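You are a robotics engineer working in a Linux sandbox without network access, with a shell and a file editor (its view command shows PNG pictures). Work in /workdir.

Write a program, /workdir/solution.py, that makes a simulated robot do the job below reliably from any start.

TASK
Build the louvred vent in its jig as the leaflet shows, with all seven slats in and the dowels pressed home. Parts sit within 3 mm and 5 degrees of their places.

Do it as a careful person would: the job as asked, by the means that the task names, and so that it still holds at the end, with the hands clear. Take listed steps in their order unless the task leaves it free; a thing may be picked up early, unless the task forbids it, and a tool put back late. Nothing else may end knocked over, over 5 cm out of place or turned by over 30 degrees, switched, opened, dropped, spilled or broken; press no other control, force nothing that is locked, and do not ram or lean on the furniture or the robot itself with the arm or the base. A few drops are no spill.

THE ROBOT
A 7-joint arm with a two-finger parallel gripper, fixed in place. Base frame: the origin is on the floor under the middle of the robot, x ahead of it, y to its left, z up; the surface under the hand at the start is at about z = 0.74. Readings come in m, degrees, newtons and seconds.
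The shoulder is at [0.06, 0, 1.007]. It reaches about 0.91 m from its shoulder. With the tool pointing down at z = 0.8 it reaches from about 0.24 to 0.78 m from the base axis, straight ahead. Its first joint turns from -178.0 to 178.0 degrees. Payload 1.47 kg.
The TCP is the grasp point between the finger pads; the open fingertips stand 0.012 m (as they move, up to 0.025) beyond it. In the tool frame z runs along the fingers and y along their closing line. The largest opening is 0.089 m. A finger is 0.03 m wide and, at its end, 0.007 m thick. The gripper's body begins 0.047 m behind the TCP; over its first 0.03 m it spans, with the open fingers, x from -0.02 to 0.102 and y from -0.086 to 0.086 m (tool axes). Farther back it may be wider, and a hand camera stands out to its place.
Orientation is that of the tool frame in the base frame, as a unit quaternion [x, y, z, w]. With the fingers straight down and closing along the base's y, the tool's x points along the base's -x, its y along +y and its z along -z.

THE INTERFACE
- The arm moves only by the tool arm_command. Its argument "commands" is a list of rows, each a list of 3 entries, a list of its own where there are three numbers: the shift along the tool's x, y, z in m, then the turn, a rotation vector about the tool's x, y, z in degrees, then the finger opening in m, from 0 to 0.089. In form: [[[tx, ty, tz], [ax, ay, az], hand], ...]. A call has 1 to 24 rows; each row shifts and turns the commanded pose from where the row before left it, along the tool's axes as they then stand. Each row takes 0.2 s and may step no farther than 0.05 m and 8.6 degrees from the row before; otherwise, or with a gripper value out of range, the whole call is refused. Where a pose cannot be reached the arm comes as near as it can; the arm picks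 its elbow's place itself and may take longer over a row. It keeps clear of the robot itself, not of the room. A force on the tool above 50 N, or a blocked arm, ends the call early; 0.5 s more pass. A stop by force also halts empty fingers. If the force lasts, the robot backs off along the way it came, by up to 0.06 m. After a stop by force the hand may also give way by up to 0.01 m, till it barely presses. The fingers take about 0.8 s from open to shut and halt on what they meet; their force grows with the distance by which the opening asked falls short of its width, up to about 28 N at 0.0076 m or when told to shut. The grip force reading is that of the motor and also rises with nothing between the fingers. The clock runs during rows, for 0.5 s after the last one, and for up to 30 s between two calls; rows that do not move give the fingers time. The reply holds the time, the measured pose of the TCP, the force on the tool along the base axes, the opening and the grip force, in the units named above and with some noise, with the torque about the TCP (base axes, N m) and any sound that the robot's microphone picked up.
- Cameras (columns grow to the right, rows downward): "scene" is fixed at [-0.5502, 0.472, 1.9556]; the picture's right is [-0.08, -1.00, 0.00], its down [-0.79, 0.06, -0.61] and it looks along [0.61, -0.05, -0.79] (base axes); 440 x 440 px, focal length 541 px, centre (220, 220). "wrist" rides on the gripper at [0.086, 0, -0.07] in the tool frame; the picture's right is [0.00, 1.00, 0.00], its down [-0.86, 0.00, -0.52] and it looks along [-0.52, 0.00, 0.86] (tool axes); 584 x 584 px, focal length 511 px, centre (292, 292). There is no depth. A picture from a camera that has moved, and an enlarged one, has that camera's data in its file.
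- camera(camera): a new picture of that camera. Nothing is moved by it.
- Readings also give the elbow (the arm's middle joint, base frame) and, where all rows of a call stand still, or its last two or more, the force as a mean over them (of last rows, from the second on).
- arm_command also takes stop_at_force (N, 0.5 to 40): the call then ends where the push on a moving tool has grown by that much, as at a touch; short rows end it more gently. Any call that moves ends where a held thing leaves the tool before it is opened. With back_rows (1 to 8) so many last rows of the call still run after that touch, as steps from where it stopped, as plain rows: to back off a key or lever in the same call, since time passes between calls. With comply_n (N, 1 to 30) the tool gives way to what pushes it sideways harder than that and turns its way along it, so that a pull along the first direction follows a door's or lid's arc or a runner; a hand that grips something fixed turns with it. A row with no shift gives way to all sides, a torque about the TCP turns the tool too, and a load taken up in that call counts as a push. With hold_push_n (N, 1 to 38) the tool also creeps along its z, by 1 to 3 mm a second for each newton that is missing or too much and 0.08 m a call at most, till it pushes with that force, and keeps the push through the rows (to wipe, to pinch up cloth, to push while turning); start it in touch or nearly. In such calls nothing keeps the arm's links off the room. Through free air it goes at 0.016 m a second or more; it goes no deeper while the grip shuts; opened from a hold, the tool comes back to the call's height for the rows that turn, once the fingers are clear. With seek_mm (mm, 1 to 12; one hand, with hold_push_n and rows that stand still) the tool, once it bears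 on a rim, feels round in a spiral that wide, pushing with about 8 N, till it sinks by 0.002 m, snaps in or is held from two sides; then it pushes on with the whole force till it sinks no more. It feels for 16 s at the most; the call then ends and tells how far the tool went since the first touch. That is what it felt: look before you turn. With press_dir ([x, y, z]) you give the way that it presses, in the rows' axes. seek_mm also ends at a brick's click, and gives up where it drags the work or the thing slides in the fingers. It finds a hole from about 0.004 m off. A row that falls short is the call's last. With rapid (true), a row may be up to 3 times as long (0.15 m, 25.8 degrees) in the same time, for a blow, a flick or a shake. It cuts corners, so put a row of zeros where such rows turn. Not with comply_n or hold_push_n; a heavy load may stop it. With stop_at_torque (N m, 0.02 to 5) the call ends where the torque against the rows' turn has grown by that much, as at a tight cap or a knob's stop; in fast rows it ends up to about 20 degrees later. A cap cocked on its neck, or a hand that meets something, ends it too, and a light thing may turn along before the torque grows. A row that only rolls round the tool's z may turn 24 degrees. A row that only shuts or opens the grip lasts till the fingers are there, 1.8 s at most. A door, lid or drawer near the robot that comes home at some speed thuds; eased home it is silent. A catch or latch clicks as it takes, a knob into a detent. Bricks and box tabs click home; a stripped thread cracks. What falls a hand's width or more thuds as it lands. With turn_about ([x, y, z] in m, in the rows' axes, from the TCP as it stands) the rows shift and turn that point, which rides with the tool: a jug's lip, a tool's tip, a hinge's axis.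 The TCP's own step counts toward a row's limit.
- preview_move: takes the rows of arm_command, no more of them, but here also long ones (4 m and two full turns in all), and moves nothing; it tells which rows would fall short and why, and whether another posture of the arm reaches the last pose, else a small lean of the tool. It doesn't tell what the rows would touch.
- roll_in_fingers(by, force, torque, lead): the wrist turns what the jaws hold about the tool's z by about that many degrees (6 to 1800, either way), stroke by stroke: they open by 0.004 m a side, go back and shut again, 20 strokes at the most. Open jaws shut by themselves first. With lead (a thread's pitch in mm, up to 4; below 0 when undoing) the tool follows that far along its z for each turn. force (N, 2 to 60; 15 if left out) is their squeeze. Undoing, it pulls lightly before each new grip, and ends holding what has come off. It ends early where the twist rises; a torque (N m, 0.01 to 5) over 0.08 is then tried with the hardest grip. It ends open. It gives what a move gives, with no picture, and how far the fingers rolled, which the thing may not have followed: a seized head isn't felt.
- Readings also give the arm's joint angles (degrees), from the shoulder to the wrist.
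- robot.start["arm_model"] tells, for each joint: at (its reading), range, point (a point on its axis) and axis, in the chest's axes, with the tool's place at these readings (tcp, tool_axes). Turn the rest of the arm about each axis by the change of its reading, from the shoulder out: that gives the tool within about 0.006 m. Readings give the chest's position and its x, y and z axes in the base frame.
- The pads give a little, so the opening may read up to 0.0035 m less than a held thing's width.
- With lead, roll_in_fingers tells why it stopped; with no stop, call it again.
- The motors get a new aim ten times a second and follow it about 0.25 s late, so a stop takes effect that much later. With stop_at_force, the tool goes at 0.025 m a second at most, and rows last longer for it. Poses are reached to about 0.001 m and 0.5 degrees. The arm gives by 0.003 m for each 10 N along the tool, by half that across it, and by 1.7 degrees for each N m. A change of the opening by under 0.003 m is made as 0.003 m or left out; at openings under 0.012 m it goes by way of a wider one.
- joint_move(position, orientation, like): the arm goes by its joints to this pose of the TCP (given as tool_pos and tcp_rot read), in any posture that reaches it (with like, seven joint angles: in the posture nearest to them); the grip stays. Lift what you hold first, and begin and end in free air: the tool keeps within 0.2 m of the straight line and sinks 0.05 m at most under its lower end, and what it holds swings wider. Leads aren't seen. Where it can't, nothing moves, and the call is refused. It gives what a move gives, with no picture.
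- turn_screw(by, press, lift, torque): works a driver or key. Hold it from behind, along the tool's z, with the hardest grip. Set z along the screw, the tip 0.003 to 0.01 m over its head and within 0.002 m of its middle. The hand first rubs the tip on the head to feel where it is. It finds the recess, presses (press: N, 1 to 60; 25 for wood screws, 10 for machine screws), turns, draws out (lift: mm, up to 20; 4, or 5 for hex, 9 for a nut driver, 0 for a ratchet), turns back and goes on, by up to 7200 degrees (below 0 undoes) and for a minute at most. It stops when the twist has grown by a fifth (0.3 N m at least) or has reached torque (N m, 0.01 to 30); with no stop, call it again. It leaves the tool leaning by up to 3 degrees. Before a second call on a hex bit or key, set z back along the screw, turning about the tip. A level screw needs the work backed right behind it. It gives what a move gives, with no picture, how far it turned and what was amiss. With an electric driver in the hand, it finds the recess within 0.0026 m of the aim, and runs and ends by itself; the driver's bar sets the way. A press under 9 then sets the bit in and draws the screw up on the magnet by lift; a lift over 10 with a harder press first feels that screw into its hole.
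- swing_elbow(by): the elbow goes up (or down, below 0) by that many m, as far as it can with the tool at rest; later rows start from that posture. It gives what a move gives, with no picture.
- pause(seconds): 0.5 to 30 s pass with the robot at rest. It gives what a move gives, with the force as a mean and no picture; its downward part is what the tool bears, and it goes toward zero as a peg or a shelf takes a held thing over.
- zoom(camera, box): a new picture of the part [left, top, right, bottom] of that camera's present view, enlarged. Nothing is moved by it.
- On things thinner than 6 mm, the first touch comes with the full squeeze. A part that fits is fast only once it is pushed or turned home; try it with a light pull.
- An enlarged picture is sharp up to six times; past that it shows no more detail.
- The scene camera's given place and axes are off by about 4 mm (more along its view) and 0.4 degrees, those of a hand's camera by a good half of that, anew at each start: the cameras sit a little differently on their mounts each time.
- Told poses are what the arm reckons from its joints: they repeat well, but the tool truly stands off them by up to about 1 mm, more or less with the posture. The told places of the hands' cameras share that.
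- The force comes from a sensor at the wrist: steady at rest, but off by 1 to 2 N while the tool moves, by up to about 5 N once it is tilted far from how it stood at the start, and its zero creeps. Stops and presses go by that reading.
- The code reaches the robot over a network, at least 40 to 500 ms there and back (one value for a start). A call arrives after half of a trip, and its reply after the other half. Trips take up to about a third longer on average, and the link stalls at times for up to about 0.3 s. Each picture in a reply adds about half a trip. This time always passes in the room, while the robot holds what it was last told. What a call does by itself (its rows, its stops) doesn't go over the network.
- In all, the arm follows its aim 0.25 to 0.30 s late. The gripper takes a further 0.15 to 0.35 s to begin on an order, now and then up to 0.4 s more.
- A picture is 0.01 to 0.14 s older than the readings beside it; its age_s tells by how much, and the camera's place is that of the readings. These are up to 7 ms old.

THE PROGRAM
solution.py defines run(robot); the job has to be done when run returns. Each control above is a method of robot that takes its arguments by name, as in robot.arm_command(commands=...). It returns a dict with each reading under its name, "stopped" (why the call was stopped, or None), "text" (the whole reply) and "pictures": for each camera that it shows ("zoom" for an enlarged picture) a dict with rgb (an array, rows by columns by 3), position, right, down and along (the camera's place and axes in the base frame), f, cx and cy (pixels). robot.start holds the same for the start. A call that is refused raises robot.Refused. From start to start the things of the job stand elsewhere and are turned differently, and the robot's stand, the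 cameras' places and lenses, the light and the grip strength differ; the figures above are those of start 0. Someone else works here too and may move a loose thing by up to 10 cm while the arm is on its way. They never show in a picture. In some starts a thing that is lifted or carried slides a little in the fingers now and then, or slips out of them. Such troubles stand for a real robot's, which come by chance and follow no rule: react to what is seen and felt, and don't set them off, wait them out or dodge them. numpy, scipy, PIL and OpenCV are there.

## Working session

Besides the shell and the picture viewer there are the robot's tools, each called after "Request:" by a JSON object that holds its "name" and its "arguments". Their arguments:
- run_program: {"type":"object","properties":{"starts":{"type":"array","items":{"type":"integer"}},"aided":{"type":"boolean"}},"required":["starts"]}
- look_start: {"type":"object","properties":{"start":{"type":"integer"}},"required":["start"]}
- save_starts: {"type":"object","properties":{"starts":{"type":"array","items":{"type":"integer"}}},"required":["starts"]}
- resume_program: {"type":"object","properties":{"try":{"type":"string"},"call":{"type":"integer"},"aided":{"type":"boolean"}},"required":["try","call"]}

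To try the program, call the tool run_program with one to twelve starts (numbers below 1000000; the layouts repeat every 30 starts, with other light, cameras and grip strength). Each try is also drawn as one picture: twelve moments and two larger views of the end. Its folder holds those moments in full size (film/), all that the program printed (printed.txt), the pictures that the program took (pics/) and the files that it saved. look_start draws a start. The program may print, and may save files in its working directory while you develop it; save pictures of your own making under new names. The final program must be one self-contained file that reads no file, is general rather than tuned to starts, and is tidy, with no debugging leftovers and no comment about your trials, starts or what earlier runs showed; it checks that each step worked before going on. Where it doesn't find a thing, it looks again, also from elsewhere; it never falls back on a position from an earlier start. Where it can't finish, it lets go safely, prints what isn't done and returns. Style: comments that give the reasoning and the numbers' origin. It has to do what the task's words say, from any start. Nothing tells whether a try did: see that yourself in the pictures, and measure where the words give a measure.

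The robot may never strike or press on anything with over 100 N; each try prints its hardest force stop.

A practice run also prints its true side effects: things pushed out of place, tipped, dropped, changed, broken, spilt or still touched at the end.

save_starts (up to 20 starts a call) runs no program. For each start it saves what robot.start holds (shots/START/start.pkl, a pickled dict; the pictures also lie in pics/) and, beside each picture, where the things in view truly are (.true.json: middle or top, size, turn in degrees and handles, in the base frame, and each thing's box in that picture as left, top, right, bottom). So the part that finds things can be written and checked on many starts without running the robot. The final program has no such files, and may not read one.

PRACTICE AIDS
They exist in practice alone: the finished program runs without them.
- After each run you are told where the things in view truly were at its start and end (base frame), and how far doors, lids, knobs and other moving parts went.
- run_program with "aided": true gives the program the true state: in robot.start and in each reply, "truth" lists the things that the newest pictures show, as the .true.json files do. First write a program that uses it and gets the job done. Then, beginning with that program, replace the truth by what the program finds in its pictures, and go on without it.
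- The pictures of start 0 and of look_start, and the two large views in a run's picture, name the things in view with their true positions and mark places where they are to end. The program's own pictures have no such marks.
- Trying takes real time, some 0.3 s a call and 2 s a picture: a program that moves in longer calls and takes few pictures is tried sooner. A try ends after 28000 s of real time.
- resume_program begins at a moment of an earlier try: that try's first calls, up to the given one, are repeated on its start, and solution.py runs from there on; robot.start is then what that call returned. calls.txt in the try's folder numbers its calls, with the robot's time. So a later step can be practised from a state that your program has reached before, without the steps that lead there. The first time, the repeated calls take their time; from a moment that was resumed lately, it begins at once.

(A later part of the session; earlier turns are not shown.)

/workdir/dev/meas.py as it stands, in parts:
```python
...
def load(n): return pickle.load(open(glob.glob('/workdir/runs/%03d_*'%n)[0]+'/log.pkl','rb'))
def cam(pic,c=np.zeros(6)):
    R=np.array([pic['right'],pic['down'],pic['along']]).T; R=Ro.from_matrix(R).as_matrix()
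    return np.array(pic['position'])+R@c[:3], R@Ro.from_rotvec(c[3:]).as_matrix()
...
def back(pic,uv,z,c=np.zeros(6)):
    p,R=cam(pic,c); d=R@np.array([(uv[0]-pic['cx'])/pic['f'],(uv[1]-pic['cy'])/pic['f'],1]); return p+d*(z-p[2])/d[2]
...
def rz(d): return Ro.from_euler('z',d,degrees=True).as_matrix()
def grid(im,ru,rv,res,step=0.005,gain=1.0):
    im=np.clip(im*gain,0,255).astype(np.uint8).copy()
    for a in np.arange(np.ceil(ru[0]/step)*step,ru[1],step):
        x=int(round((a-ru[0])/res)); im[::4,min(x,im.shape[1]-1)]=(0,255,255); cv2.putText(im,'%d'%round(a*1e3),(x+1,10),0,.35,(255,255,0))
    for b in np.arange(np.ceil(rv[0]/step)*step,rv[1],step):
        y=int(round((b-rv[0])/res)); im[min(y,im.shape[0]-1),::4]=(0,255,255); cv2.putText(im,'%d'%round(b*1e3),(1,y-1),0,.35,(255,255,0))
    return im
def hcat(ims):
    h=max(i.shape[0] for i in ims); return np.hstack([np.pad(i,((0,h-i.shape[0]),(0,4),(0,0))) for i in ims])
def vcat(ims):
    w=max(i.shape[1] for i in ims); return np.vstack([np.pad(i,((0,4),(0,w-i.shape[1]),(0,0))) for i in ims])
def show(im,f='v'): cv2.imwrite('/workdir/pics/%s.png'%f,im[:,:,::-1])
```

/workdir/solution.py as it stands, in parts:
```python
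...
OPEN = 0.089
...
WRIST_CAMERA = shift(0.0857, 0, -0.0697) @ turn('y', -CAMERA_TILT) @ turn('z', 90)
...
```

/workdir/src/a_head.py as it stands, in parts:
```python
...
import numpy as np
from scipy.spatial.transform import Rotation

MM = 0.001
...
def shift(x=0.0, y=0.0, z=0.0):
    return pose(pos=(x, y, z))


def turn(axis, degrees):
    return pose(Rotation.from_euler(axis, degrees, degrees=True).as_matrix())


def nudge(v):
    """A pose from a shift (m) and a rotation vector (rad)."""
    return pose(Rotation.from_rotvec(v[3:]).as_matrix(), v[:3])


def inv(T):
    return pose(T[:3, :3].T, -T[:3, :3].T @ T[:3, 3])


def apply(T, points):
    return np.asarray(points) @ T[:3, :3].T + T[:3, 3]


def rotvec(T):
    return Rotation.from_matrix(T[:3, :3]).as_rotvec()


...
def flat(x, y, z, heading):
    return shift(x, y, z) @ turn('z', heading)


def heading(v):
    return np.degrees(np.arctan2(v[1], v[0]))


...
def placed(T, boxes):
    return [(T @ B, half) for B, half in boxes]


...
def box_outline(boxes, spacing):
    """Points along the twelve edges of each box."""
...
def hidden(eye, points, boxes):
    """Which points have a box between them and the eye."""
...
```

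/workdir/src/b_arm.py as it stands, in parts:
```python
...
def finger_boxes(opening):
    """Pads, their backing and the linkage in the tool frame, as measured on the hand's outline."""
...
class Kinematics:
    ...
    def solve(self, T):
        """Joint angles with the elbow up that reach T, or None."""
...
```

```bash
cd /workdir; cat dev/mont.py; cat dev/jigs.py; cat dev/m3.py; ls start0/pics; cat shots/12/pics/*scene*.true.json | head -c 2500
```

```text
import sys,pickle,cv2,numpy as np
def mont(ims,cols,out,size=None):
    if size: ims=[cv2.resize(i,(size,size),interpolation=cv2.INTER_AREA) for i in ims]
    ims=list(ims)
    while len(ims)%cols: ims.append(np.zeros_like(ims[0]))
    m=np.vstack([np.hstack(ims[r:r+cols]) for r in range(0,len(ims),cols)])
    cv2.imwrite(out,m[:,:,::-1])
if __name__=='__main__':
    import glob
    run=glob.glob('/workdir/runs/%03d_*'%int(sys.argv[1]))[0]
    L=pickle.load(open(run+'/log.pkl','rb'))
    idx=eval(sys.argv[2]); print([L[i][0] for i in idx])
    mont([L[i][1]['rgb'] for i in idx],int(sys.argv[3]),'/workdir/pics/v.png',int(sys.argv[4]) if len(sys.argv)>4 else None)
import sys; sys.path.insert(0,'/workdir/dev')
from meas import *
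out={}
for i in range(20):
    d=pickle.load(open(f'/workdir/shots/{i}/start.pkl','rb')); pic=d['pictures']['scene']
    res=.004
    o=ortho(pic,np.array([0,0,.755]),np.array([1.,0,0]),np.array([0,1.,0]),(0,.9),(-.3,.8),res).astype(np.float32)+2
    l=np.log(o); a=l[...,0]-l[...,1]; b=l[...,1]-l[...,2]; lum=l.mean(-1)
    pale=np.clip((b-a-0.02)/0.15,0,1)*np.clip((lum-4.2)/.4,0,1); dark=np.clip((4.75-lum)/.4,0,1)*(lum>3)*(a<.4)
    best=(-9,)
    for yaw in range(-20,70,1):
        yy,xx=np.mgrid[-55:56,-55:56]*res; c,s=np.cos(np.radians(yaw)),np.sin(np.radians(yaw)); u=abs(c*xx+s*yy); v=abs(-s*xx+c*yy)
        blk=((u>.15)&(u<.166)&(v<.098))|((u>.138)&(u<.151)&(v<.069))|((u>.082)&(u<.142)&(v>.094)&(v<.112))
        inn=(u<.13)&(v<.088)
        K1=(blk/blk.sum()-inn/inn.sum()).astype(np.float32);K2=(inn/inn.sum()).astype(np.float32)
        sc=cv2.filter2D(pale,-1,K1)+.5*cv2.filter2D(dark.astype(np.float32),-1,K2)
        y,x=np.unravel_index(sc.argmax(),sc.shape)
        if sc[y,x]>best[0]: best=(sc[y,x],x*res,y*res-.3,yaw)
    J=np.array(best[1:3]); R=rz(best[3])[:2,:2]
    print(i,np.round(best,3),'shoulder in jig frame',np.round((np.array([.06,0])-J)@R,3))
    out[i]=best[1:]
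pickle.dump(out,open('/workdir/dev/jigs.pkl','wb'))
import sys; sys.path.insert(0,'/workdir/dev')
from meas import *
L=load(8)
def model(g): 
    a,b,c,d=g; return np.array([(sx*a,sy*b,0) for sx in(-1,1) for sy in(-1,1)]+[(sx*c,sy*d,0) for sx in(-1,1) for sy in(-1,1)])
c=np.zeros(6); P=model([.157,.082,.112,.104])+[0.44,0.02,0.7653]
PV={}
for i in range(len(L)):
  if L[i][0]!='jig': continue
  pic=L[i][1]; res=4e-4
  o=ortho(pic,np.array([.44,.02,.7653]),np.array([1,0,0.]),np.array([0,1.,0]),(-.21,.21),(-.16,.16),res).astype(np.float32)
  s=cv2.GaussianBlur(o,(0,0),1); ch=(s[...,0]-s[...,2])/(s.sum(-1)+10)
  yy,xx=np.mgrid[-16:17,-16:17];rr=np.hypot(xx,yy); K=((rr>10)&(rr<15))/((rr>10)&(rr<15)).sum()-(rr<8)/(rr<8).sum()
  sc=cv2.dilate(cv2.filter2D(ch,-1,K.astype(np.float32)),np.ones((7,7))); m=model([.157,.082,.112,.104])
  best=max((sum(sc[int((p[1]+dy+.16)/res),int((p[0]+dx+.21)/res)] for p in m),dx,dy) for dx in np.arange(-.04,.04,.001) for dy in np.arange(-.04,.04,.001)); print(np.array(best))
  for j in range(i,i+5): PV[j]=m+[.44+best[1],.02+best[2],.7653]
for it in range(2):
  obs=[]
  for i in range(len(L)):
    if L[i][0]!='jigz': continue
    pic=L[i][1]
    for k,p in enumerate(P if it else PV[i]):
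        uv=proj(pic,p,c)
        if not (30<uv[0]<554 and 30<uv[1]<554): continue
        res=1e-4; W=.014
        o=ortho(pic,p,np.array([1,0,0.]),np.array([0,1.,0]),(-W,W),(-W,W),res,c).astype(np.float32)
        s=cv2.GaussianBlur(o,(0,0),1.5); ch=(s[...,0]-s[...,2])/(s.sum(-1)+10)
        gx=cv2.Sobel(ch,cv2.CV_32F,1,0);gy=cv2.Sobel(ch,cv2.CV_32F,0,1)
        r=34
        yy,xx=np.mgrid[-45:46,-45:46];rr=np.hypot(xx,yy)+1e-9;w=np.exp(-(rr-r)**2/4)
        sc=(cv2.filter2D(gx,-1,(w*xx/rr).astype(np.float32))+cv2.filter2D(gy,-1,(w*yy/rr).astype(np.float32)))/w.sum()
        y,x=np.unravel_index(sc.argmax(),sc.shape)
        q=p+[x*res-W,y*res-W,0]
        if sc.max()>.06 and np.linalg.norm(q-p)<(.009,.002)[it]: obs.append((i,k,proj(pic,q,c),pic['f']/np.linalg.norm(p-pic['position'])/1000))
  def f(x):
    Q=model(x[10:14])@rz(x[9]*1000).T+x[6:9]
    return np.concatenate([(proj(L[i][1],Q[k],x[:6])-uv)/s for i,k,uv,s in obs])
  r=least_squares(f,np.r_[c,0.44,0.02,0.7653,0,.157,.082,.112,.104],loss='soft_l1',f_scale=.2,x_scale=1e-3)
  print(r.x[:3]*1e3,np.degrees(r.x[3:6]),r.x[6:]*1e3); c=r.x[:6]; x=r.x; P=model(x[10:14])@rz(x[9]*1000).T+x[6:9]
res=r.fun.reshape(-1,2)
for v in range(6): m=[j for j,o in enumerate(obs) if sum(l[0]=='jig' for l in L[:o[0]])-1==v]; print(v,res[m].mean(0),res[m].std(0),len(m))
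pickle.dump((r.x[:6],r.x[6:9],r.x[9]*1000),open('/workdir/dev/cal8.pkl','wb'))
J=r.x[6:9]; R=rz(r.x[9]*1000); ims=[]
for i in range(len(L)):
    if L[i][0]=='jigz':
        pic=L[i][1]; q=(back(pic,(292,292),J[2],c)-J)@R
        if q[0]>0 and q[1]>0 and len(ims)<2: 
            print(i,(cam(pic,c)[0]-J)@R*1e3); ru=(.075,.175);rv=(.055,.125); ims.append(grid(ortho(pic,J-[0,0,.0003],R[:,0],R[:,1],ru,rv,1.25e-4,c),ru,rv,1.25e-4))
print([(i,l[0]) for i,l in enumerate(L)][38:])
show(vcat([hcat(ims),hcat([cv2.resize(l[1]['rgb'],(400,400)) for l in L[38:] if l[0] in('stopz','sendz','sfacez')])]))
000_scene.json
000_scene.png
000_wrist.json
000_wrist.png
{"time_s": 0.0, "things": [{"name": "jamb", "centre": [0.407, 0.156, 0.763], "size": [0.3, 0.024, 0.046], "yaw": 177.0, "tilt": 0, "foot_top_z": [0.74, 0.786], "box": [191, 237, 298, 325]}, {"name": "end rail", "centre": [0.305, -0.228, 0.763], "size": [0.018, 0.153, 0.046], "yaw": 8.0, "tilt": 0, "foot_top_z": [0.74, 0.786], "box": [351, 186, 381, 235]}, {"name": "cover strip", "centre": [0.564, 0.335, 0.747], "size": [0.3, 0.034, 0.014], "yaw": 179.0, "tilt": 0, "foot_top_z": [0.74, 0.754], "box": [88, 259, 192, 340]}, {"name": "jamb", "centre": [0.453, 0.256, 0.763], "size": [0.3, 0.024, 0.046], "yaw": -178.0, "tilt": 0, "foot_top_z": [0.74, 0.786], "box": [144, 255, 256, 341]}, {"name": "end rail", "centre": [0.354, -0.194, 0.763], "size": [0.018, 0.153, 0.046], "yaw": -1.0, "tilt": 0, "foot_top_z": [0.74, 0.786], "box": [323, 186, 362, 231]}, {"name": "cover strip", "centre": [0.576, 0.44, 0.747], "size": [0.3, 0.034, 0.014], "yaw": -4.0, "tilt": 0, "foot_top_z": [0.74, 0.754], "box": [52, 281, 151, 372]}, {"name": "slat", "centre": [0.603, -0.215, 0.773], "size": [0.153, 0.007, 0.05], "yaw": -87.0, "tilt": 0, "foot_top_z":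 [0.748, 0.798], "box": [253, 141, 286, 183]}, {"name": "slat", "centre": [0.572, -0.219, 0.773], "size": [0.153, 0.007, 0.05], "yaw": -87.0, "tilt": 0, "foot_top_z": [0.748, 0.798], "box": [262, 145, 296, 187]}, {"name": "slat", "centre": [0.541, -0.216, 0.773], "size": [0.153, 0.007, 0.05], "yaw": -87.0, "tilt": 0, "foot_top_z": [0.748, 0.798], "box": [271, 150, 304, 193]}, {"name": "slat", "centre": [0.51, -0.22, 0.773], "size": [0.153, 0.007, 0.05], "yaw": -87.0, "tilt": 0, "foot_top_z": [0.748, 0.798], "box": [281, 154, 315, 197]}, {"name": "slat", "centre": [0.48, -0.223, 0.773], "size": [0.153, 0.007, 0.05], "yaw": -87.0, "tilt": 0, "foot_top_z": [0.748, 0.798], "box": [292, 157, 325, 202]}, {"name": "slat", "centre": [0.448, -0.221, 0.773], "size": [0.153, 0.007, 0.05], "yaw": -87.0, "tilt": 0, "foot_top_z": [0.748, 0.798], "box": [301, 162, 334, 207]}, {"name": "slat", "centre": [0.418, -0.224, 0.773], "size": [0.153, 0.007, 0.05], "yaw": -87.0, "tilt": 0, "foot_top_z": [0.748, 0.798], "box": [312, 167, 345, 212]}, {"name": "dowel", "centre": [0.363, -0.416, 0.745], "size": [0.01, 0.01, 0.032], "yaw": -141.0, "tilt": 90, "foot_top_z": [0.74, 0.75], "box": [378, 165, 384, 174]}, {"name": "dowel", "centre": [0.26, -0.259, 0.745], "size": [0.01, 0.01, 0.032], "yaw": 166.0, "tilt": 90, "foot_top_z": [0.74, 0.75]}, {"name": "dow
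```

View /workdir/start0/pics/000_scene.png

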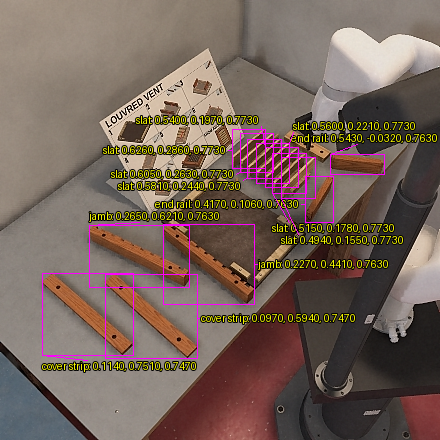

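```bash
cd /workdir; python dev/mont.py 8 '[8,13,18,23]' 2 584
```

```text
['jig', 'jig', 'jig', 'jig']
```

View /workdir/pics/v.png

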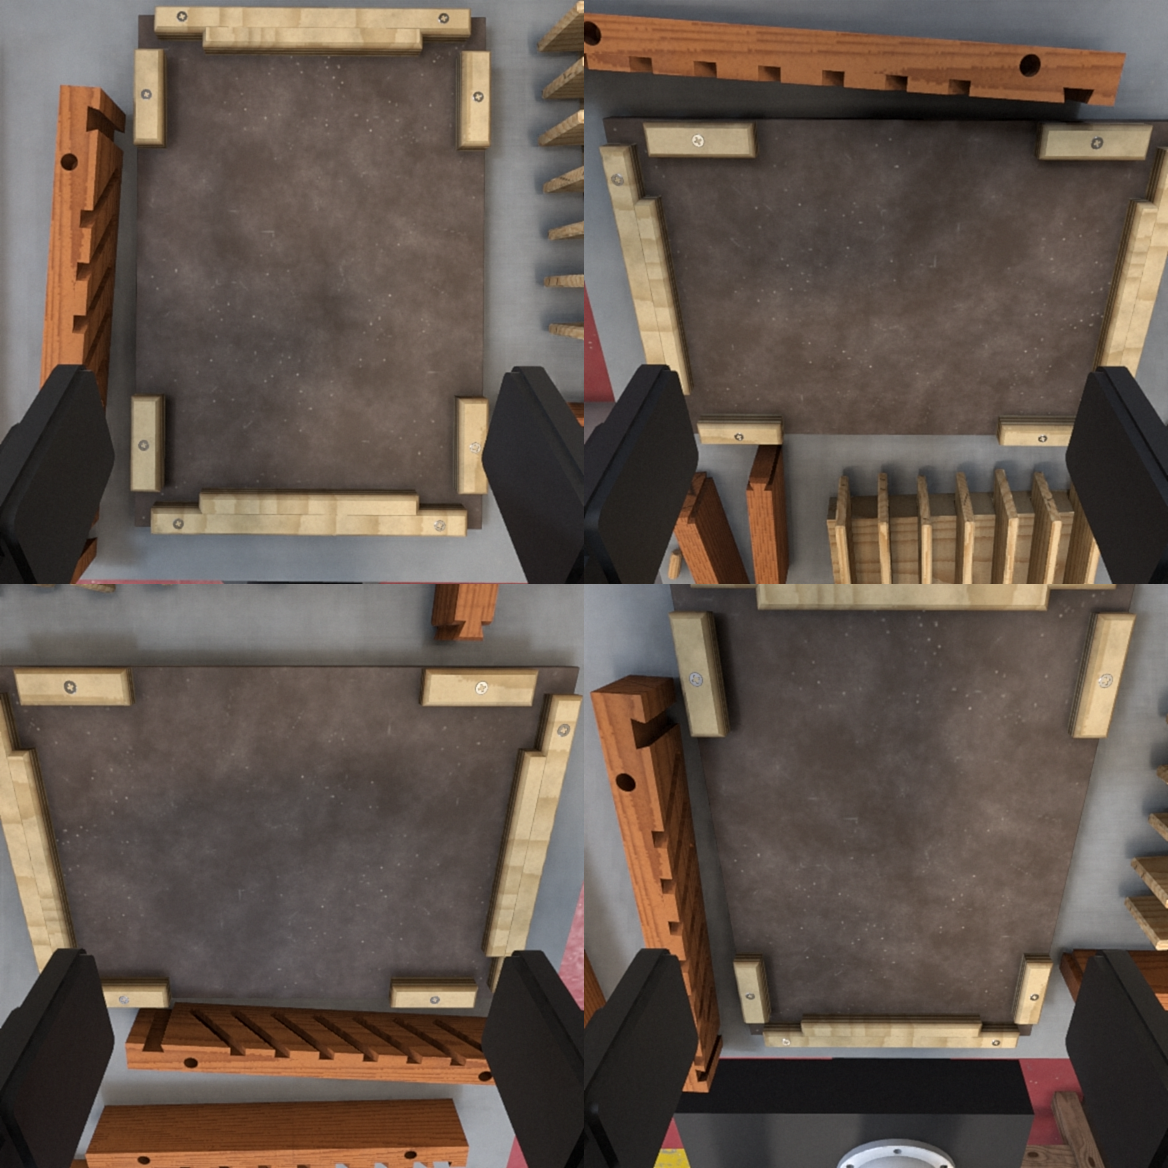

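```bash
cd /workdir; cat > /tmp/a.py <<'E'
import sys; sys.path.insert(0,'/workdir/dev')
from meas import *
L=load(8)
for i,uvs in [(8,[(181,16),(443,17),(146,94),(478,96),(143,445),(475,446),(178,523),(440,525)]),(13,[(698-584,141),(1097-584,143),(617-584,179),(739-584,436),(1043-584,438)]),(18,[(70,687-584),(482,688-584),(563,730-584),(124,999-584),(434,999-584)])]:
    pic=L[i][1]; print(pic['f'],pic['cx'],pic['position'],pic['along'])
    print(np.array([back(pic,uv,.7653) for uv in uvs]))
print(L[9][1]['f'],L[9][1]['cx'],L[9][1]['cy'],L[9][1]['along'],L[9][1]['position'])
E
python /tmp/a.py
```

```text
510.8 292.0 [0.4397 0.0198 1.0822] [ 0.0026  0.001  -1.    ]
[[ 0.6118  0.0896  0.7653]
 [ 0.6116 -0.0732  0.7653]
 [ 0.5632  0.1112  0.7653]
 [ 0.5625 -0.095   0.7653]
 [ 0.3454  0.1122  0.7653]
 [ 0.3454 -0.0936  0.7653]
 [ 0.2971  0.0903  0.7653]
 [ 0.2965 -0.072   0.7653]]
510.8 292.0 [0.4399 0.1593 1.0512] [ 0.0003 -0.4216 -0.9068]
[[ 0.3432  0.1165  0.7653]
 [ 0.5599  0.1159  0.7653]
 [ 0.2948  0.0958  0.7653]
 [ 0.3429 -0.0867  0.7653]
 [ 0.559  -0.0879  0.7653]]
510.8 292.0 [ 0.4402 -0.1195  1.0515] [-0.001  0.421 -0.907]
[[ 0.5565 -0.0968  0.7653]
 [ 0.3393 -0.0957  0.7653]
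 [ 0.2917 -0.074   0.7653]
 [ 0.5569  0.1071  0.7653]
 [ 0.3413  0.1081  0.7653]]
2043.3 -284.0 -580.0 [ 0.0029  0.001  -1.    ] [0.4397 0.0198 1.0824]
```

```bash
cd /workdir; cat > /tmp/a.py <<'E'
import sys,json,glob; sys.path.insert(0,'/workdir/dev')
from meas import *
JG=pickle.load(open('/workdir/dev/jigs.pkl','rb')); ims=[]
for i in range(20):
    d=pickle.load(open(f'/workdir/shots/{i}/start.pkl','rb')); ims.append(cv2.resize(d['pictures']['wrist']['rgb'],(260,260),interpolation=cv2.INTER_AREA))
    T=json.load(open(glob.glob(f'/workdir/shots/{i}/pics/*scene*.true.json')[0]))['things']
    x,y,a=JG[i]; R=rz(a)[:2,:2]; s=''
    for nm in('jamb','end rail','cover strip','dowel'):
        s+=' '+nm[-4:]+':'
        for t in T:
            if t['name']==nm:
                p=(np.array(t['centre'][:2])-[x,y])@R; s+='(%d,%d,%d)'%(p[0]*1e3,p[1]*1e3,(t['yaw']-a+90)%180-90)
    print(i,a,np.round((np.array([.06,0])-[x,y])@R*1e3).astype(int),s)
show(vcat([hcat(ims[k:k+5]) for k in range(0,20,5)]))
E
python /tmp/a.py
```

```text
0 45 [-464  -51]  jamb:(-33,142,-2)(120,243,11) rail:(-136,-228,10)(-144,-415,-58) trip:(-17,342,-2)(105,441,0) owel:(-118,-125,87)(120,-365,-3)(36,-518,6)
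1 45 [-506 -133]  jamb:(-21,182,-2)(-30,246,4) rail:(-156,-207,15)(-103,-230,1) trip:(85,331,6)(-46,486,-34) owel:(22,-439,-58)(57,-114,-47)(226,-205,-57)
2 1 [-393  -61]  jamb:(-38,153,-9)(41,447,4) rail:(-173,-274,7)(-117,-228,6) trip:(-36,297,8)(-5,379,1) owel:(-87,-411,18)
3 45 [-461  -65]  jamb:(9,152,-7)(31,224,4) rail:(-149,-241,-49)(-120,-403,-16) trip:(65,297,-2)(32,472,-47) owel:(186,-192,29)(-30,-144,-68)(206,-258,-50)
4 45 [-478  -25]  jamb:(-63,166,-3)(-3,231,7) rail:(-176,-222,-1)(-134,-308,-2) trip:(-55,341,1)(137,407,2) owel:(259,-190,-77)(-131,-152,35)(-216,-189,26)
5 45 [-470 -158]  jamb:(-50,187,4)(-45,252,-2) rail:(-169,-311,-7)(-96,-296,7) trip:(-44,309,0)(-21,391,10) owel:(-112,-464,54)(12,-468,72)(-86,-188,-64)
6 45 [-475 -102]  jamb:(-33,169,-2)(40,253,-9) rail:(-200,-197,-2)(-119,-501,84) trip:(-17,325,1)(-43,406,2) owel:(-57,-337,-50)(139,-417,3)(-105,-161,55)
7 0 [-400   16]  jamb:(-36,187,-1)(1,287,-4) rail:(-160,-283,2)(-95,-223,1) trip:(-57,393,-11)(89,502,7) owel:
8 45 [-501  -54]  jamb:(-9,199,2)(-7,248,0) rail:(-89,-428,-3)(-51,-214,-13) trip:(-34,309,2)(52,435,4) owel:(-154,-162,-39)(-132,-272,-58)(130,-149,-48)
9 45 [-512 -212]  jamb:(5,132,-2)(-19,253,-6) rail:(-95,-501,87)(-129,-211,-21) trip:(-3,323,3)(-24,389,-2) owel:(-193,-140,37)(236,-331,-90)(261,-181,9)
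10 0 [-384  -52]  jamb:(65,212,3)(41,272,2) rail:(-148,-275,-4)(-95,-387,-7) trip:(7,336,3)(-26,486,-38) owel:(186,-206,26)(-176,-100,-24)(-160,-393,6)
11 -1 [-444 -256]  jamb:(-30,184,13)(-21,270,5) rail:(-192,-75,-6)(-115,-348,-1) trip:(21,371,0)(-43,440,0) owel:(153,-337,21)(160,-416,14)(235,-254,-23)
12 0 [-380  -20]  jamb:(-33,135,-3)(13,236,2) rail:(-135,-248,8)(-86,-214,-1) trip:(123,315,-1)(135,420,-4) owel:(-77,-436,39)(-180,-279,-14)(140,-441,13)
13 45 [-515 -102]  jamb:(-41,160,-3)(-17,267,3) rail:(-176,-257,9)(-108,-149,-89) trip:(-7,325,1)(119,412,-7) owel:(135,-387,-82)(-113,-391,7)(-92,-270,70)
14 45 [-458 -136]  jamb:(48,183,-19)(116,282,0) rail:(-121,-110,86)(180,-61,3) trip:(2,342,3)(29,452,0) owel:(93,-131,-79)(-101,-243,-12)
15 1 [-444 -244]  jamb:(-17,178,7)(-19,277,-4) rail:(-104,-453,0)(-112,-231,17) trip:(5,332,0)(65,441,-7) owel:(-170,-121,43)(232,-253,-45)(234,-357,-74)
16 45 [-461 -105]  jamb:(185,53,88)(-43,248,3) rail:(-161,-212,-6)(-103,-255,1) trip:(35,369,-9)(-18,179,5) owel:(-150,-408,67)(316,-357,73)(-111,-136,-13)
17 0 [-388 -168]  jamb:(-21,180,-4)(-25,246,-1) rail:(-152,-261,1)(-97,-215,-3) trip:(87,320,4)(116,439,21) owel:(-72,-378,-22)(198,-455,19)(222,-262,20)
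18 45 [-453  -40]  jamb:(-27,185,9)(51,269,4) rail:(-147,-236,-9)(-55,-200,-17) trip:(4,337,1)(2,403,-5) owel:(47,-330,-28)(257,-318,-89)(-33,-330,51)
19 44 [-501 -150]  jamb:(-11,173,12)(2,277,0) rail:(-142,-344,-5)(-92,-216,-1) trip:(-34,334,0)(55,423,-6) owel:(-141,-162,53)(299,-203,-25)(129,-127,-76)
```

View /workdir/pics/v.png

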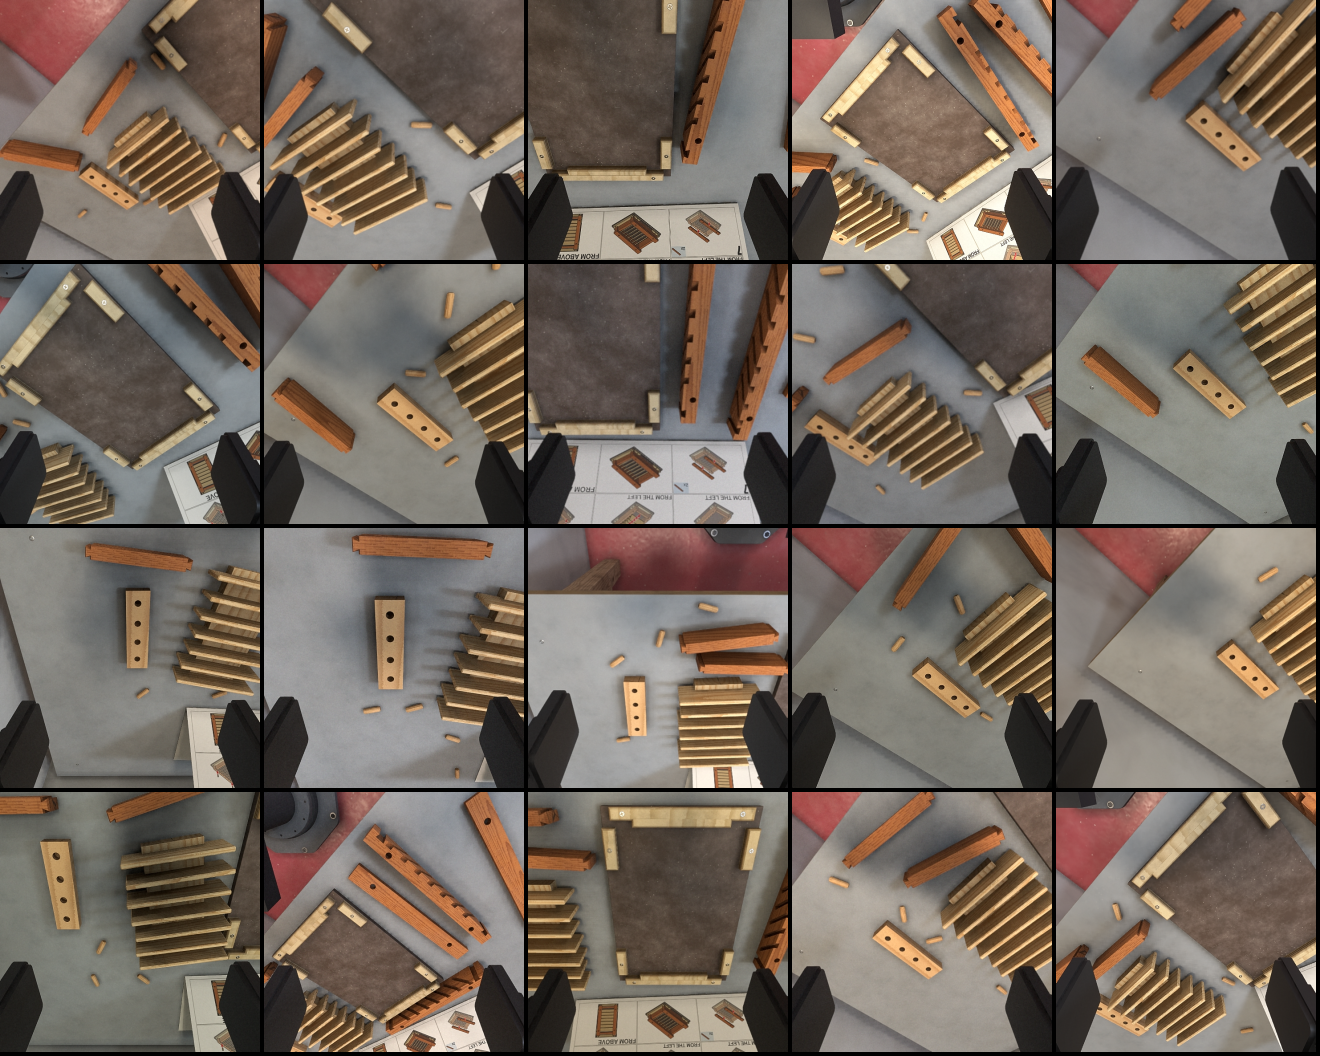

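```bash
cd /workdir; cat > src/c_eyes.py <<'E'


# ---------------------------------------------------------------------------- seeing

# Mixes of red, green and blue in which a thing stands out as brighter than what is round it.
WOOD = (1.0, 0.0, -1.0)    # any wood against the grey table, the dark plate or its own shaded side
RED = (1.4, -1.4, 0.0)     # the frame's red wood, also against pale wood
PALE = (0.0, 1.6, -1.6)
BRIGHT = (0.3, 0.4, 0.3)
CONTRAST = 25.0            # a step of this many grey levels is more than grain or a soft shadow


def edge_points(a, b, out, face, back, spacing):
    """Rows of (point, direction, way out of the thing, normal to face the eye, normal to face away)."""
    length = np.linalg.norm(b - a)
    count = max(1, round(length / spacing))
    return [[a + (b - a) * (i + 0.5) / count, (b - a) / length, out, face, back] for i in range(count)]


def face_edges(outline, z, spacing=0.003):
    """The rim of a level face: anticlockwise round the material, clockwise round a hole in it."""
    corners, up = np.c_[outline, np.full(len(outline), z)], np.array([0, 0, 1.0])
    return np.array([row for a, b in zip(corners, np.roll(corners, -1, 0))
                     for row in edge_points(a, b, np.cross(b - a, up) / np.linalg.norm(b - a), up, -up, spacing)])


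def rectangle(x, y):
    return np.array([(x[0], y[0]), (x[1], y[0]), (x[1], y[1]), (x[0], y[1])])


def hole_edges(x, y, z, radius):
    angles = -np.linspace(0, 2 * np.pi, 20, endpoint=False)
    return face_edges(np.c_[np.cos(angles), np.sin(angles)] * radius / np.cos(np.pi / 20) + (x, y), z, radius)


def hull_edges(corners, spacing=0.003):
    """The edges of a convex body; each counts only while it lies on the body's outline."""
    hull, rows = ConvexHull(corners), []
    normals = hull.equations[:, :3]
    for i, triangle in enumerate(hull.simplices):
        for k, j in enumerate(hull.neighbors[i]):
            if normals[i] @ normals[j] < 0.9999:
                a, b = corners[np.delete(triangle, k)]
                rows += edge_points(a, b, normals[i] + normals[j], normals[i], normals[j], spacing)
    return np.array(rows)


def moved(T, edges):
    edges = edges @ T[:3, :3].T
    edges[:, 0] += T[:3, 3]
    return edges


class Camera:
    """Holds how a camera truly sits against its told place; all its pictures share that."""

    def __init__(self):
        self.error = np.eye(4)


class Picture:
    def __init__(self, data, camera):
        axes = np.array([data['right'], data['down'], data['along']]).T
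        self.told = pose(Rotation.from_matrix(axes).as_matrix(), data['position'])
        self.camera, self.f = camera, data['f']
        self.middle = np.array([data['cx'], data['cy']]) - 0.5
        self.rgb = data['rgb']
        self.covered = np.zeros(self.rgb.shape[:2], np.uint8)

    @property
    def pose(self):
        return self.told @ self.camera.error

    @property
    def tool(self):
        """The wrist camera's place is told more finely than the tool's."""
        return self.told @ inv(WRIST_CAMERA)

    def pixels(self, points):
        p = apply(inv(self.pose), points)
        return self.middle + self.f * p[..., :2] / np.maximum(p[..., 2:], 1e-3)

    def cover(self, boxes, margin):
        """Blank out what these boxes hide."""
        for B, half in boxes:
            points = box_outline([(B, half + margin)], 0.01)
            points = points[apply(inv(self.pose), points)[:, 2] > 0.005]
            if len(points) > 2:
                cv2.fillConvexPoly(self.covered, cv2.convexHull(self.pixels(points).round().astype(np.int32)), 1)

    def sample(self, points, tint):
        """The tint at an array (rows by columns) of points in the room; NaN where they are not seen."""
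        image = self.rgb.astype(np.float32) @ np.float32(tint)
        image[self.covered > 0] = np.nan
        uv = np.clip(self.pixels(points), -9, 9999).astype(np.float32)
        return cv2.remap(image, uv[..., 0], uv[..., 1], cv2.INTER_LINEAR, borderValue=np.nan)

    def profiles(self, edges, offsets, tint, screens):
        """For each edge point in view, how far the tint drops at these offsets across the edge."""
        eye = self.pose[:3, 3]
        point, along, out, face, back = edges.transpose(1, 0, 2)
        distance = np.linalg.norm(point - eye, axis=1)
        ray = (point - eye) / distance[:, None]
        across = np.cross(along, ray)
        size = np.linalg.norm(across, axis=1)
        uv = self.pixels(point)
        seen = (((face * ray).sum(1) < 0) & ((back * ray).sum(1) >= 0) & (size > 0.25)
                & ((uv > 0) & (uv < self.rgb.shape[1])).all(1))
        seen[seen] = ~hidden(eye, point[seen] - 1.5 * MM * ray[seen], screens)
        if not seen.any():
            return np.empty((0, 3)), np.empty((0, 3)), np.empty(0), np.empty((0, len(offsets)))
        across = (across * (np.sign((across * out).sum(1)) / np.maximum(size, 1e-9))[:, None])[seen]
        point, along, pixel = point[seen], along[seen], distance[seen] / self.f
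        step = offsets[1] - offsets[0]
        blur = max(1.0, 0.8 * np.median(pixel) / step)
        pad = int(3 * blur + 0.5)
        line = point[:, None] + (offsets[0] + step * np.arange(-pad, len(offsets) + pad))[:, None] * across[:, None]
        values = np.mean([self.sample(line + k * 0.5 * MM * along[:, None], tint) for k in (-1, 0, 1)], 0)
        drop = -gaussian_filter1d(values, blur, order=1, truncate=3)[:, pad:-pad] * blur * np.sqrt(2 * np.pi)
        keep = np.isfinite(drop[:, len(offsets) // 2])
        return point[keep], across[keep], pixel[keep], np.nan_to_num(drop[keep])


def fit(edges, guess, pictures, spread, tint=WOOD, screens=(), camera_spread=None):
    """Lay a thing's edges on the pictures.

    spread is how far the guess may be off along (m) and about (degrees) its own axes. With
    camera_spread the camera's mounting is adjusted as well. Returns the pose, the share of the
    edge points in view that lie on a clear edge, and their number.
    """
    to_radians = np.repeat([1, np.pi / 180], 3)
    sigma = np.r_[spread * to_radians, camera_spread * to_radians if camera_spread else np.zeros(6)]
    camera, mounting = pictures[0].camera, pictures[0].camera.error
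    lever = np.linalg.norm(edges[:, 0], axis=1).max()
    reach = np.clip(2.5 * max(sigma[:3].max(), sigma[3:6].max() * lever, 2 * sigma[6:9].max()), 2 * MM, 0.03)
    draws = np.random.default_rng(0).normal(size=(1500, 12)) * (np.arange(1500) > 0)[:, None]
    x, T, scatter = np.zeros(12), guess, 1.0   # x counts in spreads
    reaches = [reach]
    while reaches[-1] > 2.5 * MM:
        reaches.append(reaches[-1] / 2)
    for stage, reach in enumerate(reaches + reaches[-1:] * 2):
        offsets = np.linspace(-reach, reach, 41)
        slopes, pixels, drops = [], [], []
        for picture in pictures:
            point, across, pixel, drop = picture.profiles(moved(T, edges), offsets, tint, screens)
            twists = [np.c_[across @ F[:3, :3], np.cross(point - F[:3, 3], across) @ F[:3, :3]]
                      for F in (T, picture.pose)]
            slopes.append(np.c_[twists[0], -twists[1]] * sigma)
            pixels.append(pixel)
            drops.append(drop)
        slope, pixel, drop = np.vstack(slopes), np.concatenate(pixels), np.vstack(drops)
        if len(drop) < 8:
            camera.error = mounting
            return guess, 0.0, 0
        rows, step = np.arange(len(drop)), offsets[1] - offsets[0]
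        change = np.zeros(12)
        if stage < len(reaches) - 1:
            # Far from the answer the nearest edge may be the wrong one, so try many poses first.
            reward = np.pad(gaussian_filter1d(np.tanh(drop / CONTRAST), 1.5), ((0, 0), (1, 1)))
            some = rows[::1 + len(rows) // 500]
            trials = draws * scatter
            at = np.clip(np.rint(trials @ slope[some].T / step).astype(int) + 21, 0, 42)
            change = trials[np.argmax(reward[some, at].mean(1) - 0.002 * ((x + trials) ** 2).sum(1))]
            scatter /= 2
        expected = slope @ change
        near = np.maximum(reach / 5, 1.5 * pixel)
        peaks = np.pad((drop[:, 1:-1] >= drop[:, :-2]) & (drop[:, 1:-1] > drop[:, 2:]), ((0, 0), (1, 1)))
        merit = peaks * np.maximum(drop, 0) * np.exp(-0.5 * ((offsets - expected[:, None]) / near[:, None]) ** 2)
        at = np.clip(merit.argmax(1), 1, 39)
        before, top, after = (drop[rows, at + k] for k in (-1, 0, 1))
        found = offsets[at] + step * np.clip(0.5 * (after - before) / np.maximum(2 * top - before - after, 1e-6), -1, 1)
        clear = peaks[rows, at] * np.tanh(np.maximum(top, 0) / (2 * CONTRAST)) ** 2
        noise = np.maximum(0.6 * pixel, reach / 12)
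        for _ in range(4):
            # Neighbours along an edge share their errors, so ten points count as one.
            weight = clear / (1 + ((found - slope @ change) / noise) ** 2) ** 2 / noise ** 2 / 10
            change = np.linalg.solve(slope.T @ (weight[:, None] * slope) + np.eye(12), slope.T @ (weight * found) - x)
        x += change
        T, camera.error = guess @ nudge(x[:6] * sigma[:6]), mounting @ nudge(x[6:] * sigma[6:])
    on_edge = (clear > 0.1) & (np.abs(found - slope @ change) < np.maximum(1.2 * pixel, 0.5 * MM))
    return T, on_edge.mean(), int(on_edge.sum())


class Plan:
    """The pictures laid on one level. Edges at that height agree in all of them; others smear."""

    def __init__(self, pictures, frame, x, y, cell, tint=WOOD):
        self.frame, self.cell = frame @ shift(x[0], y[0]), cell
        columns, rows = np.meshgrid(np.arange(0, x[1] - x[0], cell), np.arange(0, y[1] - y[0], cell))
        points = apply(self.frame, np.dstack([columns, rows, 0 * rows]))
        self.slope, views = np.zeros((2,) + rows.shape, np.float32), np.zeros(rows.shape, np.float32)
        for picture in pictures:
            image = cv2.GaussianBlur(picture.sample(points, tint), (3, 3), 0.7)
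            slope = np.array([cv2.Sobel(image, cv2.CV_32F, 1, 0), cv2.Sobel(image, cv2.CV_32F, 0, 1)]) / 3
            size = np.hypot(*slope) + 1e-3
            views += np.isfinite(size)
            self.slope += np.nan_to_num(slope / size * np.tanh(size / (1.5 * CONTRAST)))
        self.slope /= np.maximum(views, 1)

    def search(self, edges, turns, count):
        """The best places of a face's rim, as (score, pose); the poses lie in the plan's level."""
        half = int(np.linalg.norm(edges[:, 0, :2], axis=1).max() / self.cell) + 4
        size = [cv2.getOptimalDFTSize(n + half) for n in self.slope.shape[1:]]
        spectra = scipy.fft.rfft2(self.slope, size)
        best, best_turn = np.full(self.slope.shape[1:], -1.0), np.zeros(self.slope.shape[1:])
        for degrees in turns:
            turned = moved(turn('z', degrees), edges)
            column, row = np.rint(-turned[:, 0, :2] / self.cell).astype(int).T
            stencil = np.zeros([2] + size, np.float32)
            for axis in (0, 1):
                np.add.at(stencil[axis], (row, column), -turned[:, 2, axis] / len(edges))
            score = scipy.fft.irfft2((spectra * scipy.fft.rfft2(stencil)).sum(0), size)[:len(best), :best.shape[1]]
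            best_turn[score > best] = degrees
            best = np.maximum(best, score)
        rows, columns = np.nonzero(best == cv2.dilate(best, np.ones((7, 7))))
        order = np.argsort(-best[rows, columns])[:count]
        return [(best[r, c], self.frame @ flat(c * self.cell, r * self.cell, 0, best_turn[r, c]))
                for r, c in zip(rows[order], columns[order])]
E
sed -i 's/^from scipy.spatial.transform import Rotation/import scipy.fft\nfrom scipy.ndimage import gaussian_filter1d\nfrom scipy.spatial import ConvexHull\nfrom scipy.spatial.transform import Rotation/' src/a_head.py
cat > dev/lib.py <<'E'
import glob,pickle,sys,time,json
for f in sorted(glob.glob('/workdir/src/*.py')): exec(compile(open(f).read(),f,'exec'))
np.set_printoptions(precision=3,suppress=True,linewidth=200)
sys.path.insert(0,'/workdir/dev')
from meas import hcat,vcat,show,grid
def load(n): return pickle.load(open(glob.glob('/workdir/runs/%03d_*'%n)[0]+'/log.pkl','rb'))
def P6(T): return np.r_[T[:3,3]*1e3,np.degrees(rotvec(T))].round(2)
def P4(T): return np.r_[T[:3,3]*1e3,heading(T[:3,0])].round(2)
def overlay(pic,items,k=1,crop=None):
    im=pic.rgb.copy(); im[pic.covered>0]=im[pic.covered>0]//2+np.uint8([0,0,60])
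    im=cv2.resize(im,None,fx=k,fy=k,interpolation=cv2.INTER_CUBIC)
    for e,T in items:
        p=pic.profiles(moved(T,e),np.linspace(-.001,.001,5),WOOD,())[0]
        for u,v in (pic.pixels(p)+.5)*k-.5:
            if 0<=u<im.shape[1]-1 and 0<=v<im.shape[0]-1: cv2.circle(im,(int(round(u)),int(round(v))),0 if k<2 else 1,(0,255,255),-1)
    if crop: im=im[crop[1]*k:crop[3]*k,crop[0]*k:crop[2]*k]
    return np.ascontiguousarray(im)
def ortho(pic,F,ru,rv,res):
    a,b=np.meshgrid(np.arange(ru[0],ru[1],res),np.arange(rv[0],rv[1],res))
    uv=pic.pixels(apply(F,np.dstack([a,b,0*a]))).astype(np.float32)
    return cv2.remap(pic.rgb,uv[...,0],uv[...,1],cv2.INTER_LINEAR)
E
cat > /tmp/a.py <<'E'
exec(open('/workdir/dev/lib.py').read())
blocks=[]
for sx in(-1,1):
    blocks.append(face_edges(np.array([(.138,-.069),(.150,-.069),(.150,-.098),(.166,-.098),(.166,.098),(.150,.098),(.150,.069),(.138,.069)])*sx,.012))
    for sy in(-1,1): blocks.append(face_edges(rectangle(sorted((sx*.079,sx*.139)),sorted((sy*.095,sy*.112))),.012))
blocks=np.vstack(blocks)
def screws(a,b,c,d,r=.0034): return np.vstack([hole_edges(sx*x,sy*y,.0133,r) for sx in(-1,1) for sy in(-1,1) for x,y in((a,b),(c,d))])
for run in(8,5):
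    L=load(run); cam=Camera()
    pics=[Picture(l[1],cam) for l in L if l[0]=='jig']; zs=[Picture(l[1],cam) for l in L if l[0]=='jigz']
    print(len(pics),len(zs),sorted(set(l[0] for l in L)))
    for p in pics+zs: p.cover(placed(p.tool,finger_boxes(OPEN)),.004)
    t=time.time()
    c=Plan(pics[:1],shift(z=.764),(.2,.7),(-.25,.25),.002).search(moved(shift(z=-.012),blocks),range(-90,90,2),3); print([(s,P4(T)) for s,T in c],time.time()-t)
    J=c[0][1]@shift(z=-.012)
    J,q,n=fit(blocks,J,pics,[.004,.004,.002,0,0,1.],camera_spread=[.003,.003,.003,.3,.3,.3]); print(P4(J),q,n,P6(cam.error),time.time()-t)
    g=np.array([.1575,.0815,.1085,.1035,.0034])
    for ps in (pics,zs):
      for it in range(2):
        J,q,n=fit(screws(*g),J,ps,[.001,.001,.001,0,0,.3],camera_spread=[.001,.001,.001,.2,.2,.2]); print(P4(J),q,n,P6(cam.error),time.time()-t)
    for sx in(-1,1):
      for sy in(-1,1):
        for x,y in(g[:2],g[2:4]):
            T,q,n=fit(hole_edges(0,0,0,.0034),J@shift(sx*x,sy*y,.0133),zs,[.001,.001,.001,0,0,0]); print(P4(inv(J)@T),round(q,2),n)
    pickle.dump((cam.error,J),open('/workdir/dev/cal%d.pkl'%run,'wb'))
    if run==8: show(hcat([overlay(p,[(blocks,J),(screws(*g),J)]) for p in (pics[1],zs[0])]))
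E
python /tmp/a.py
```

```text
6 22 ['ctop', 'ctopz', 'jig', 'jigz', 'send', 'sendz', 'sface', 'sfacez', 'stop', 'stopz', 'survey']
[(np.float64(0.5444936752319336), array([452.,   8., 764.,   0.])), (np.float64(0.2573924958705902), array([452.,  34., 764.,   0.])), (np.float64(0.2539287209510803), array([452., -18., 764.,   0.]))] 0.1338810920715332
[449.87   9.88 751.85  -0.22] 0.4465437788018433 969 [-1.09  2.93 -2.87 -0.14 -0.05 -0.05] 0.35555362701416016
[450.47  10.08 752.49  -0.25] 0.678516228748068 439 [-1.15  2.96 -2.15 -0.14 -0.06 -0.06] 0.42572999000549316
[450.61  10.07 752.48  -0.25] 0.6615146831530139 428 [-1.13  2.95 -2.03 -0.14 -0.06 -0.05] 0.4991786479949951
[450.79   9.93 752.32  -0.22] 0.5488599348534202 337 [-1.15  2.84 -2.12 -0.15 -0.06 -0.02] 0.6328155994415283
[450.82   9.9  752.27  -0.22] 0.5490196078431373 336 [-1.17  2.76 -2.13 -0.16 -0.05 -0.01] 0.7677779197692871
[-157.56  -81.56   13.39    0.  ] 0.2 12
[-108.54 -103.49   13.32    0.  ] 0.19 15
[-157.53   81.52   13.32    0.  ] 0.1 7
[-108.53  103.48   13.31    0.  ] 0.08 8
[157.31 -81.75  13.17   0.  ] 1.0 40
[ 108.54 -103.5    13.27    0.  ] 1.0 104
[157.42  81.53  13.3    0.  ] 0.98 39
[108.54 103.5   13.37   0.  ] 0.94 113
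6 24 ['ctop', 'ctopz', 'dowel', 'dowelz', 'jig', 'jigz', 'jside', 'jsidez', 'jtop', 'jtopz', 'rend', 'rendz', 'rtop', 'rtopz', 'send', 'sendz', 'stop', 'stopz']
[(np.float64(0.5351245403289795), array([452.,  58., 764.,   0.])), (np.float64(0.16783921420574188), array([232.,  58., 764.,   0.])), (np.float64(0.16583798825740814), array([466.,  44., 764.,   8.]))] 0.12654685974121094
[450.43  59.02 751.35  -0.07] 0.524402390438247 1053 [-0.2  -1.12  3.5  -0.01  0.08  0.03] 0.3503382205963135
[451.13  59.1  751.95  -0.08] 0.8076311605723371 508 [-0.33 -1.42  3.95  0.01  0.09  0.03] 0.42858171463012695
[451.17  59.15 752.09  -0.09] 0.8063492063492064 508 [-0.38 -1.58  3.97 -0.02  0.1   0.03] 0.5000815391540527
[451.12  58.94 752.22  -0.05] 0.759825327510917 348 [-0.42 -1.78  3.94 -0.06  0.1   0.06] 0.6388938426971436
[451.09  58.9  752.34  -0.04] 0.7663755458515283 351 [-0.44 -1.94  3.9  -0.09  0.11  0.07] 0.7933087348937988
[-157.5  -81.5   13.3   -0. ] 0.0 0
[-108.63 -103.45   13.34   -0.  ] 0.24 29
[-157.5   81.5   13.3   -0. ] 0.0 0
[-108.89  103.51   13.5    -0.  ] 0.89 33
[157.36 -81.53  13.47  -0.  ] 1.0 120
[ 108.57 -103.41   13.37   -0.  ] 1.0 80
[157.56  81.52  13.17  -0.  ] 1.0 80
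[108.53 103.44  13.3   -0.  ] 1.0 20
```

```bash
cd /workdir; cat > /tmp/b.py <<'E'
exec(open('/workdir/dev/lib.py').read())
ims=[]
for run in(8,5):
    L=load(run); cam=Camera(); cam.error,J=pickle.load(open('/workdir/dev/cal%d.pkl'%run,'rb'))
    pics=[Picture(l[1],cam) for l in L if l[0]=='jig']; zs=[Picture(l[1],cam) for l in L if l[0]=='jigz']
    for p in pics+zs: p.cover(placed(p.tool,finger_boxes(OPEN)),.004)
    g=np.array([.1575,.0815,.1085,.1035,.0034])
    for sx in(-1,1):
      for sy in(-1,1):
        for x,y in(g[:2],g[2:4]):
            T,q,n=fit(hole_edges(0,0,0,.0034),J@shift(sx*x,sy*y,.0133),pics+zs,[.003,.003,.001,0,0,0]); print(P4(inv(J)@T),round(q,2),n)
    if run==8:
      for z in zs[:4]:
        c=apply(inv(J),z.pose[:3,3]+ (d:=z.pose[:3,:3]@np.r_[(292-z.middle)/z.f,1])*(.765-z.pose[2,3])/d[2]); sx,sy=np.sign(c[:2])
        ru=sorted((sx*.075,sx*.175)); rv=sorted((sy*.06,sy*.12))
        ims.append(grid(ortho(z,J@shift(z=.013),ru,rv,1.4e-4),ru,rv,1.4e-4))
show(vcat([hcat(ims[:2]),hcat(ims[2:])]))
E
python /tmp/b.py
```

```text
[-159.22  -81.44   13.35    0.  ] 0.96 115
[-110.46 -103.36   13.34    0.  ] 1.0 159
[-159.14   81.62   13.33    0.  ] 0.7 100
[-110.31  103.56   13.53    0.  ] 0.71 153
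[157.31 -81.79  13.13   0.  ] 1.0 80
[ 108.54 -103.49   13.27    0.  ] 1.0 201
[157.37  81.51  13.36   0.  ] 0.99 79
[108.57 103.5   13.26   0.  ] 0.96 192
[-157.5  -81.5   13.3   -0. ] 0.0 0
[-109.72 -102.81   13.16   -0.  ] 0.92 222
[-157.99   82.12   13.32   -0.  ] 1.0 16
[-109.58  103.76   13.08   -0.  ] 1.0 110
[157.31 -81.5   13.55  -0.  ] 0.99 238
[ 108.59 -103.29   13.54   -0.  ] 1.0 200
[157.59  81.53  13.12  -0.  ] 0.99 162
[108.88 103.54  12.98  -0.  ] 1.0 115
```

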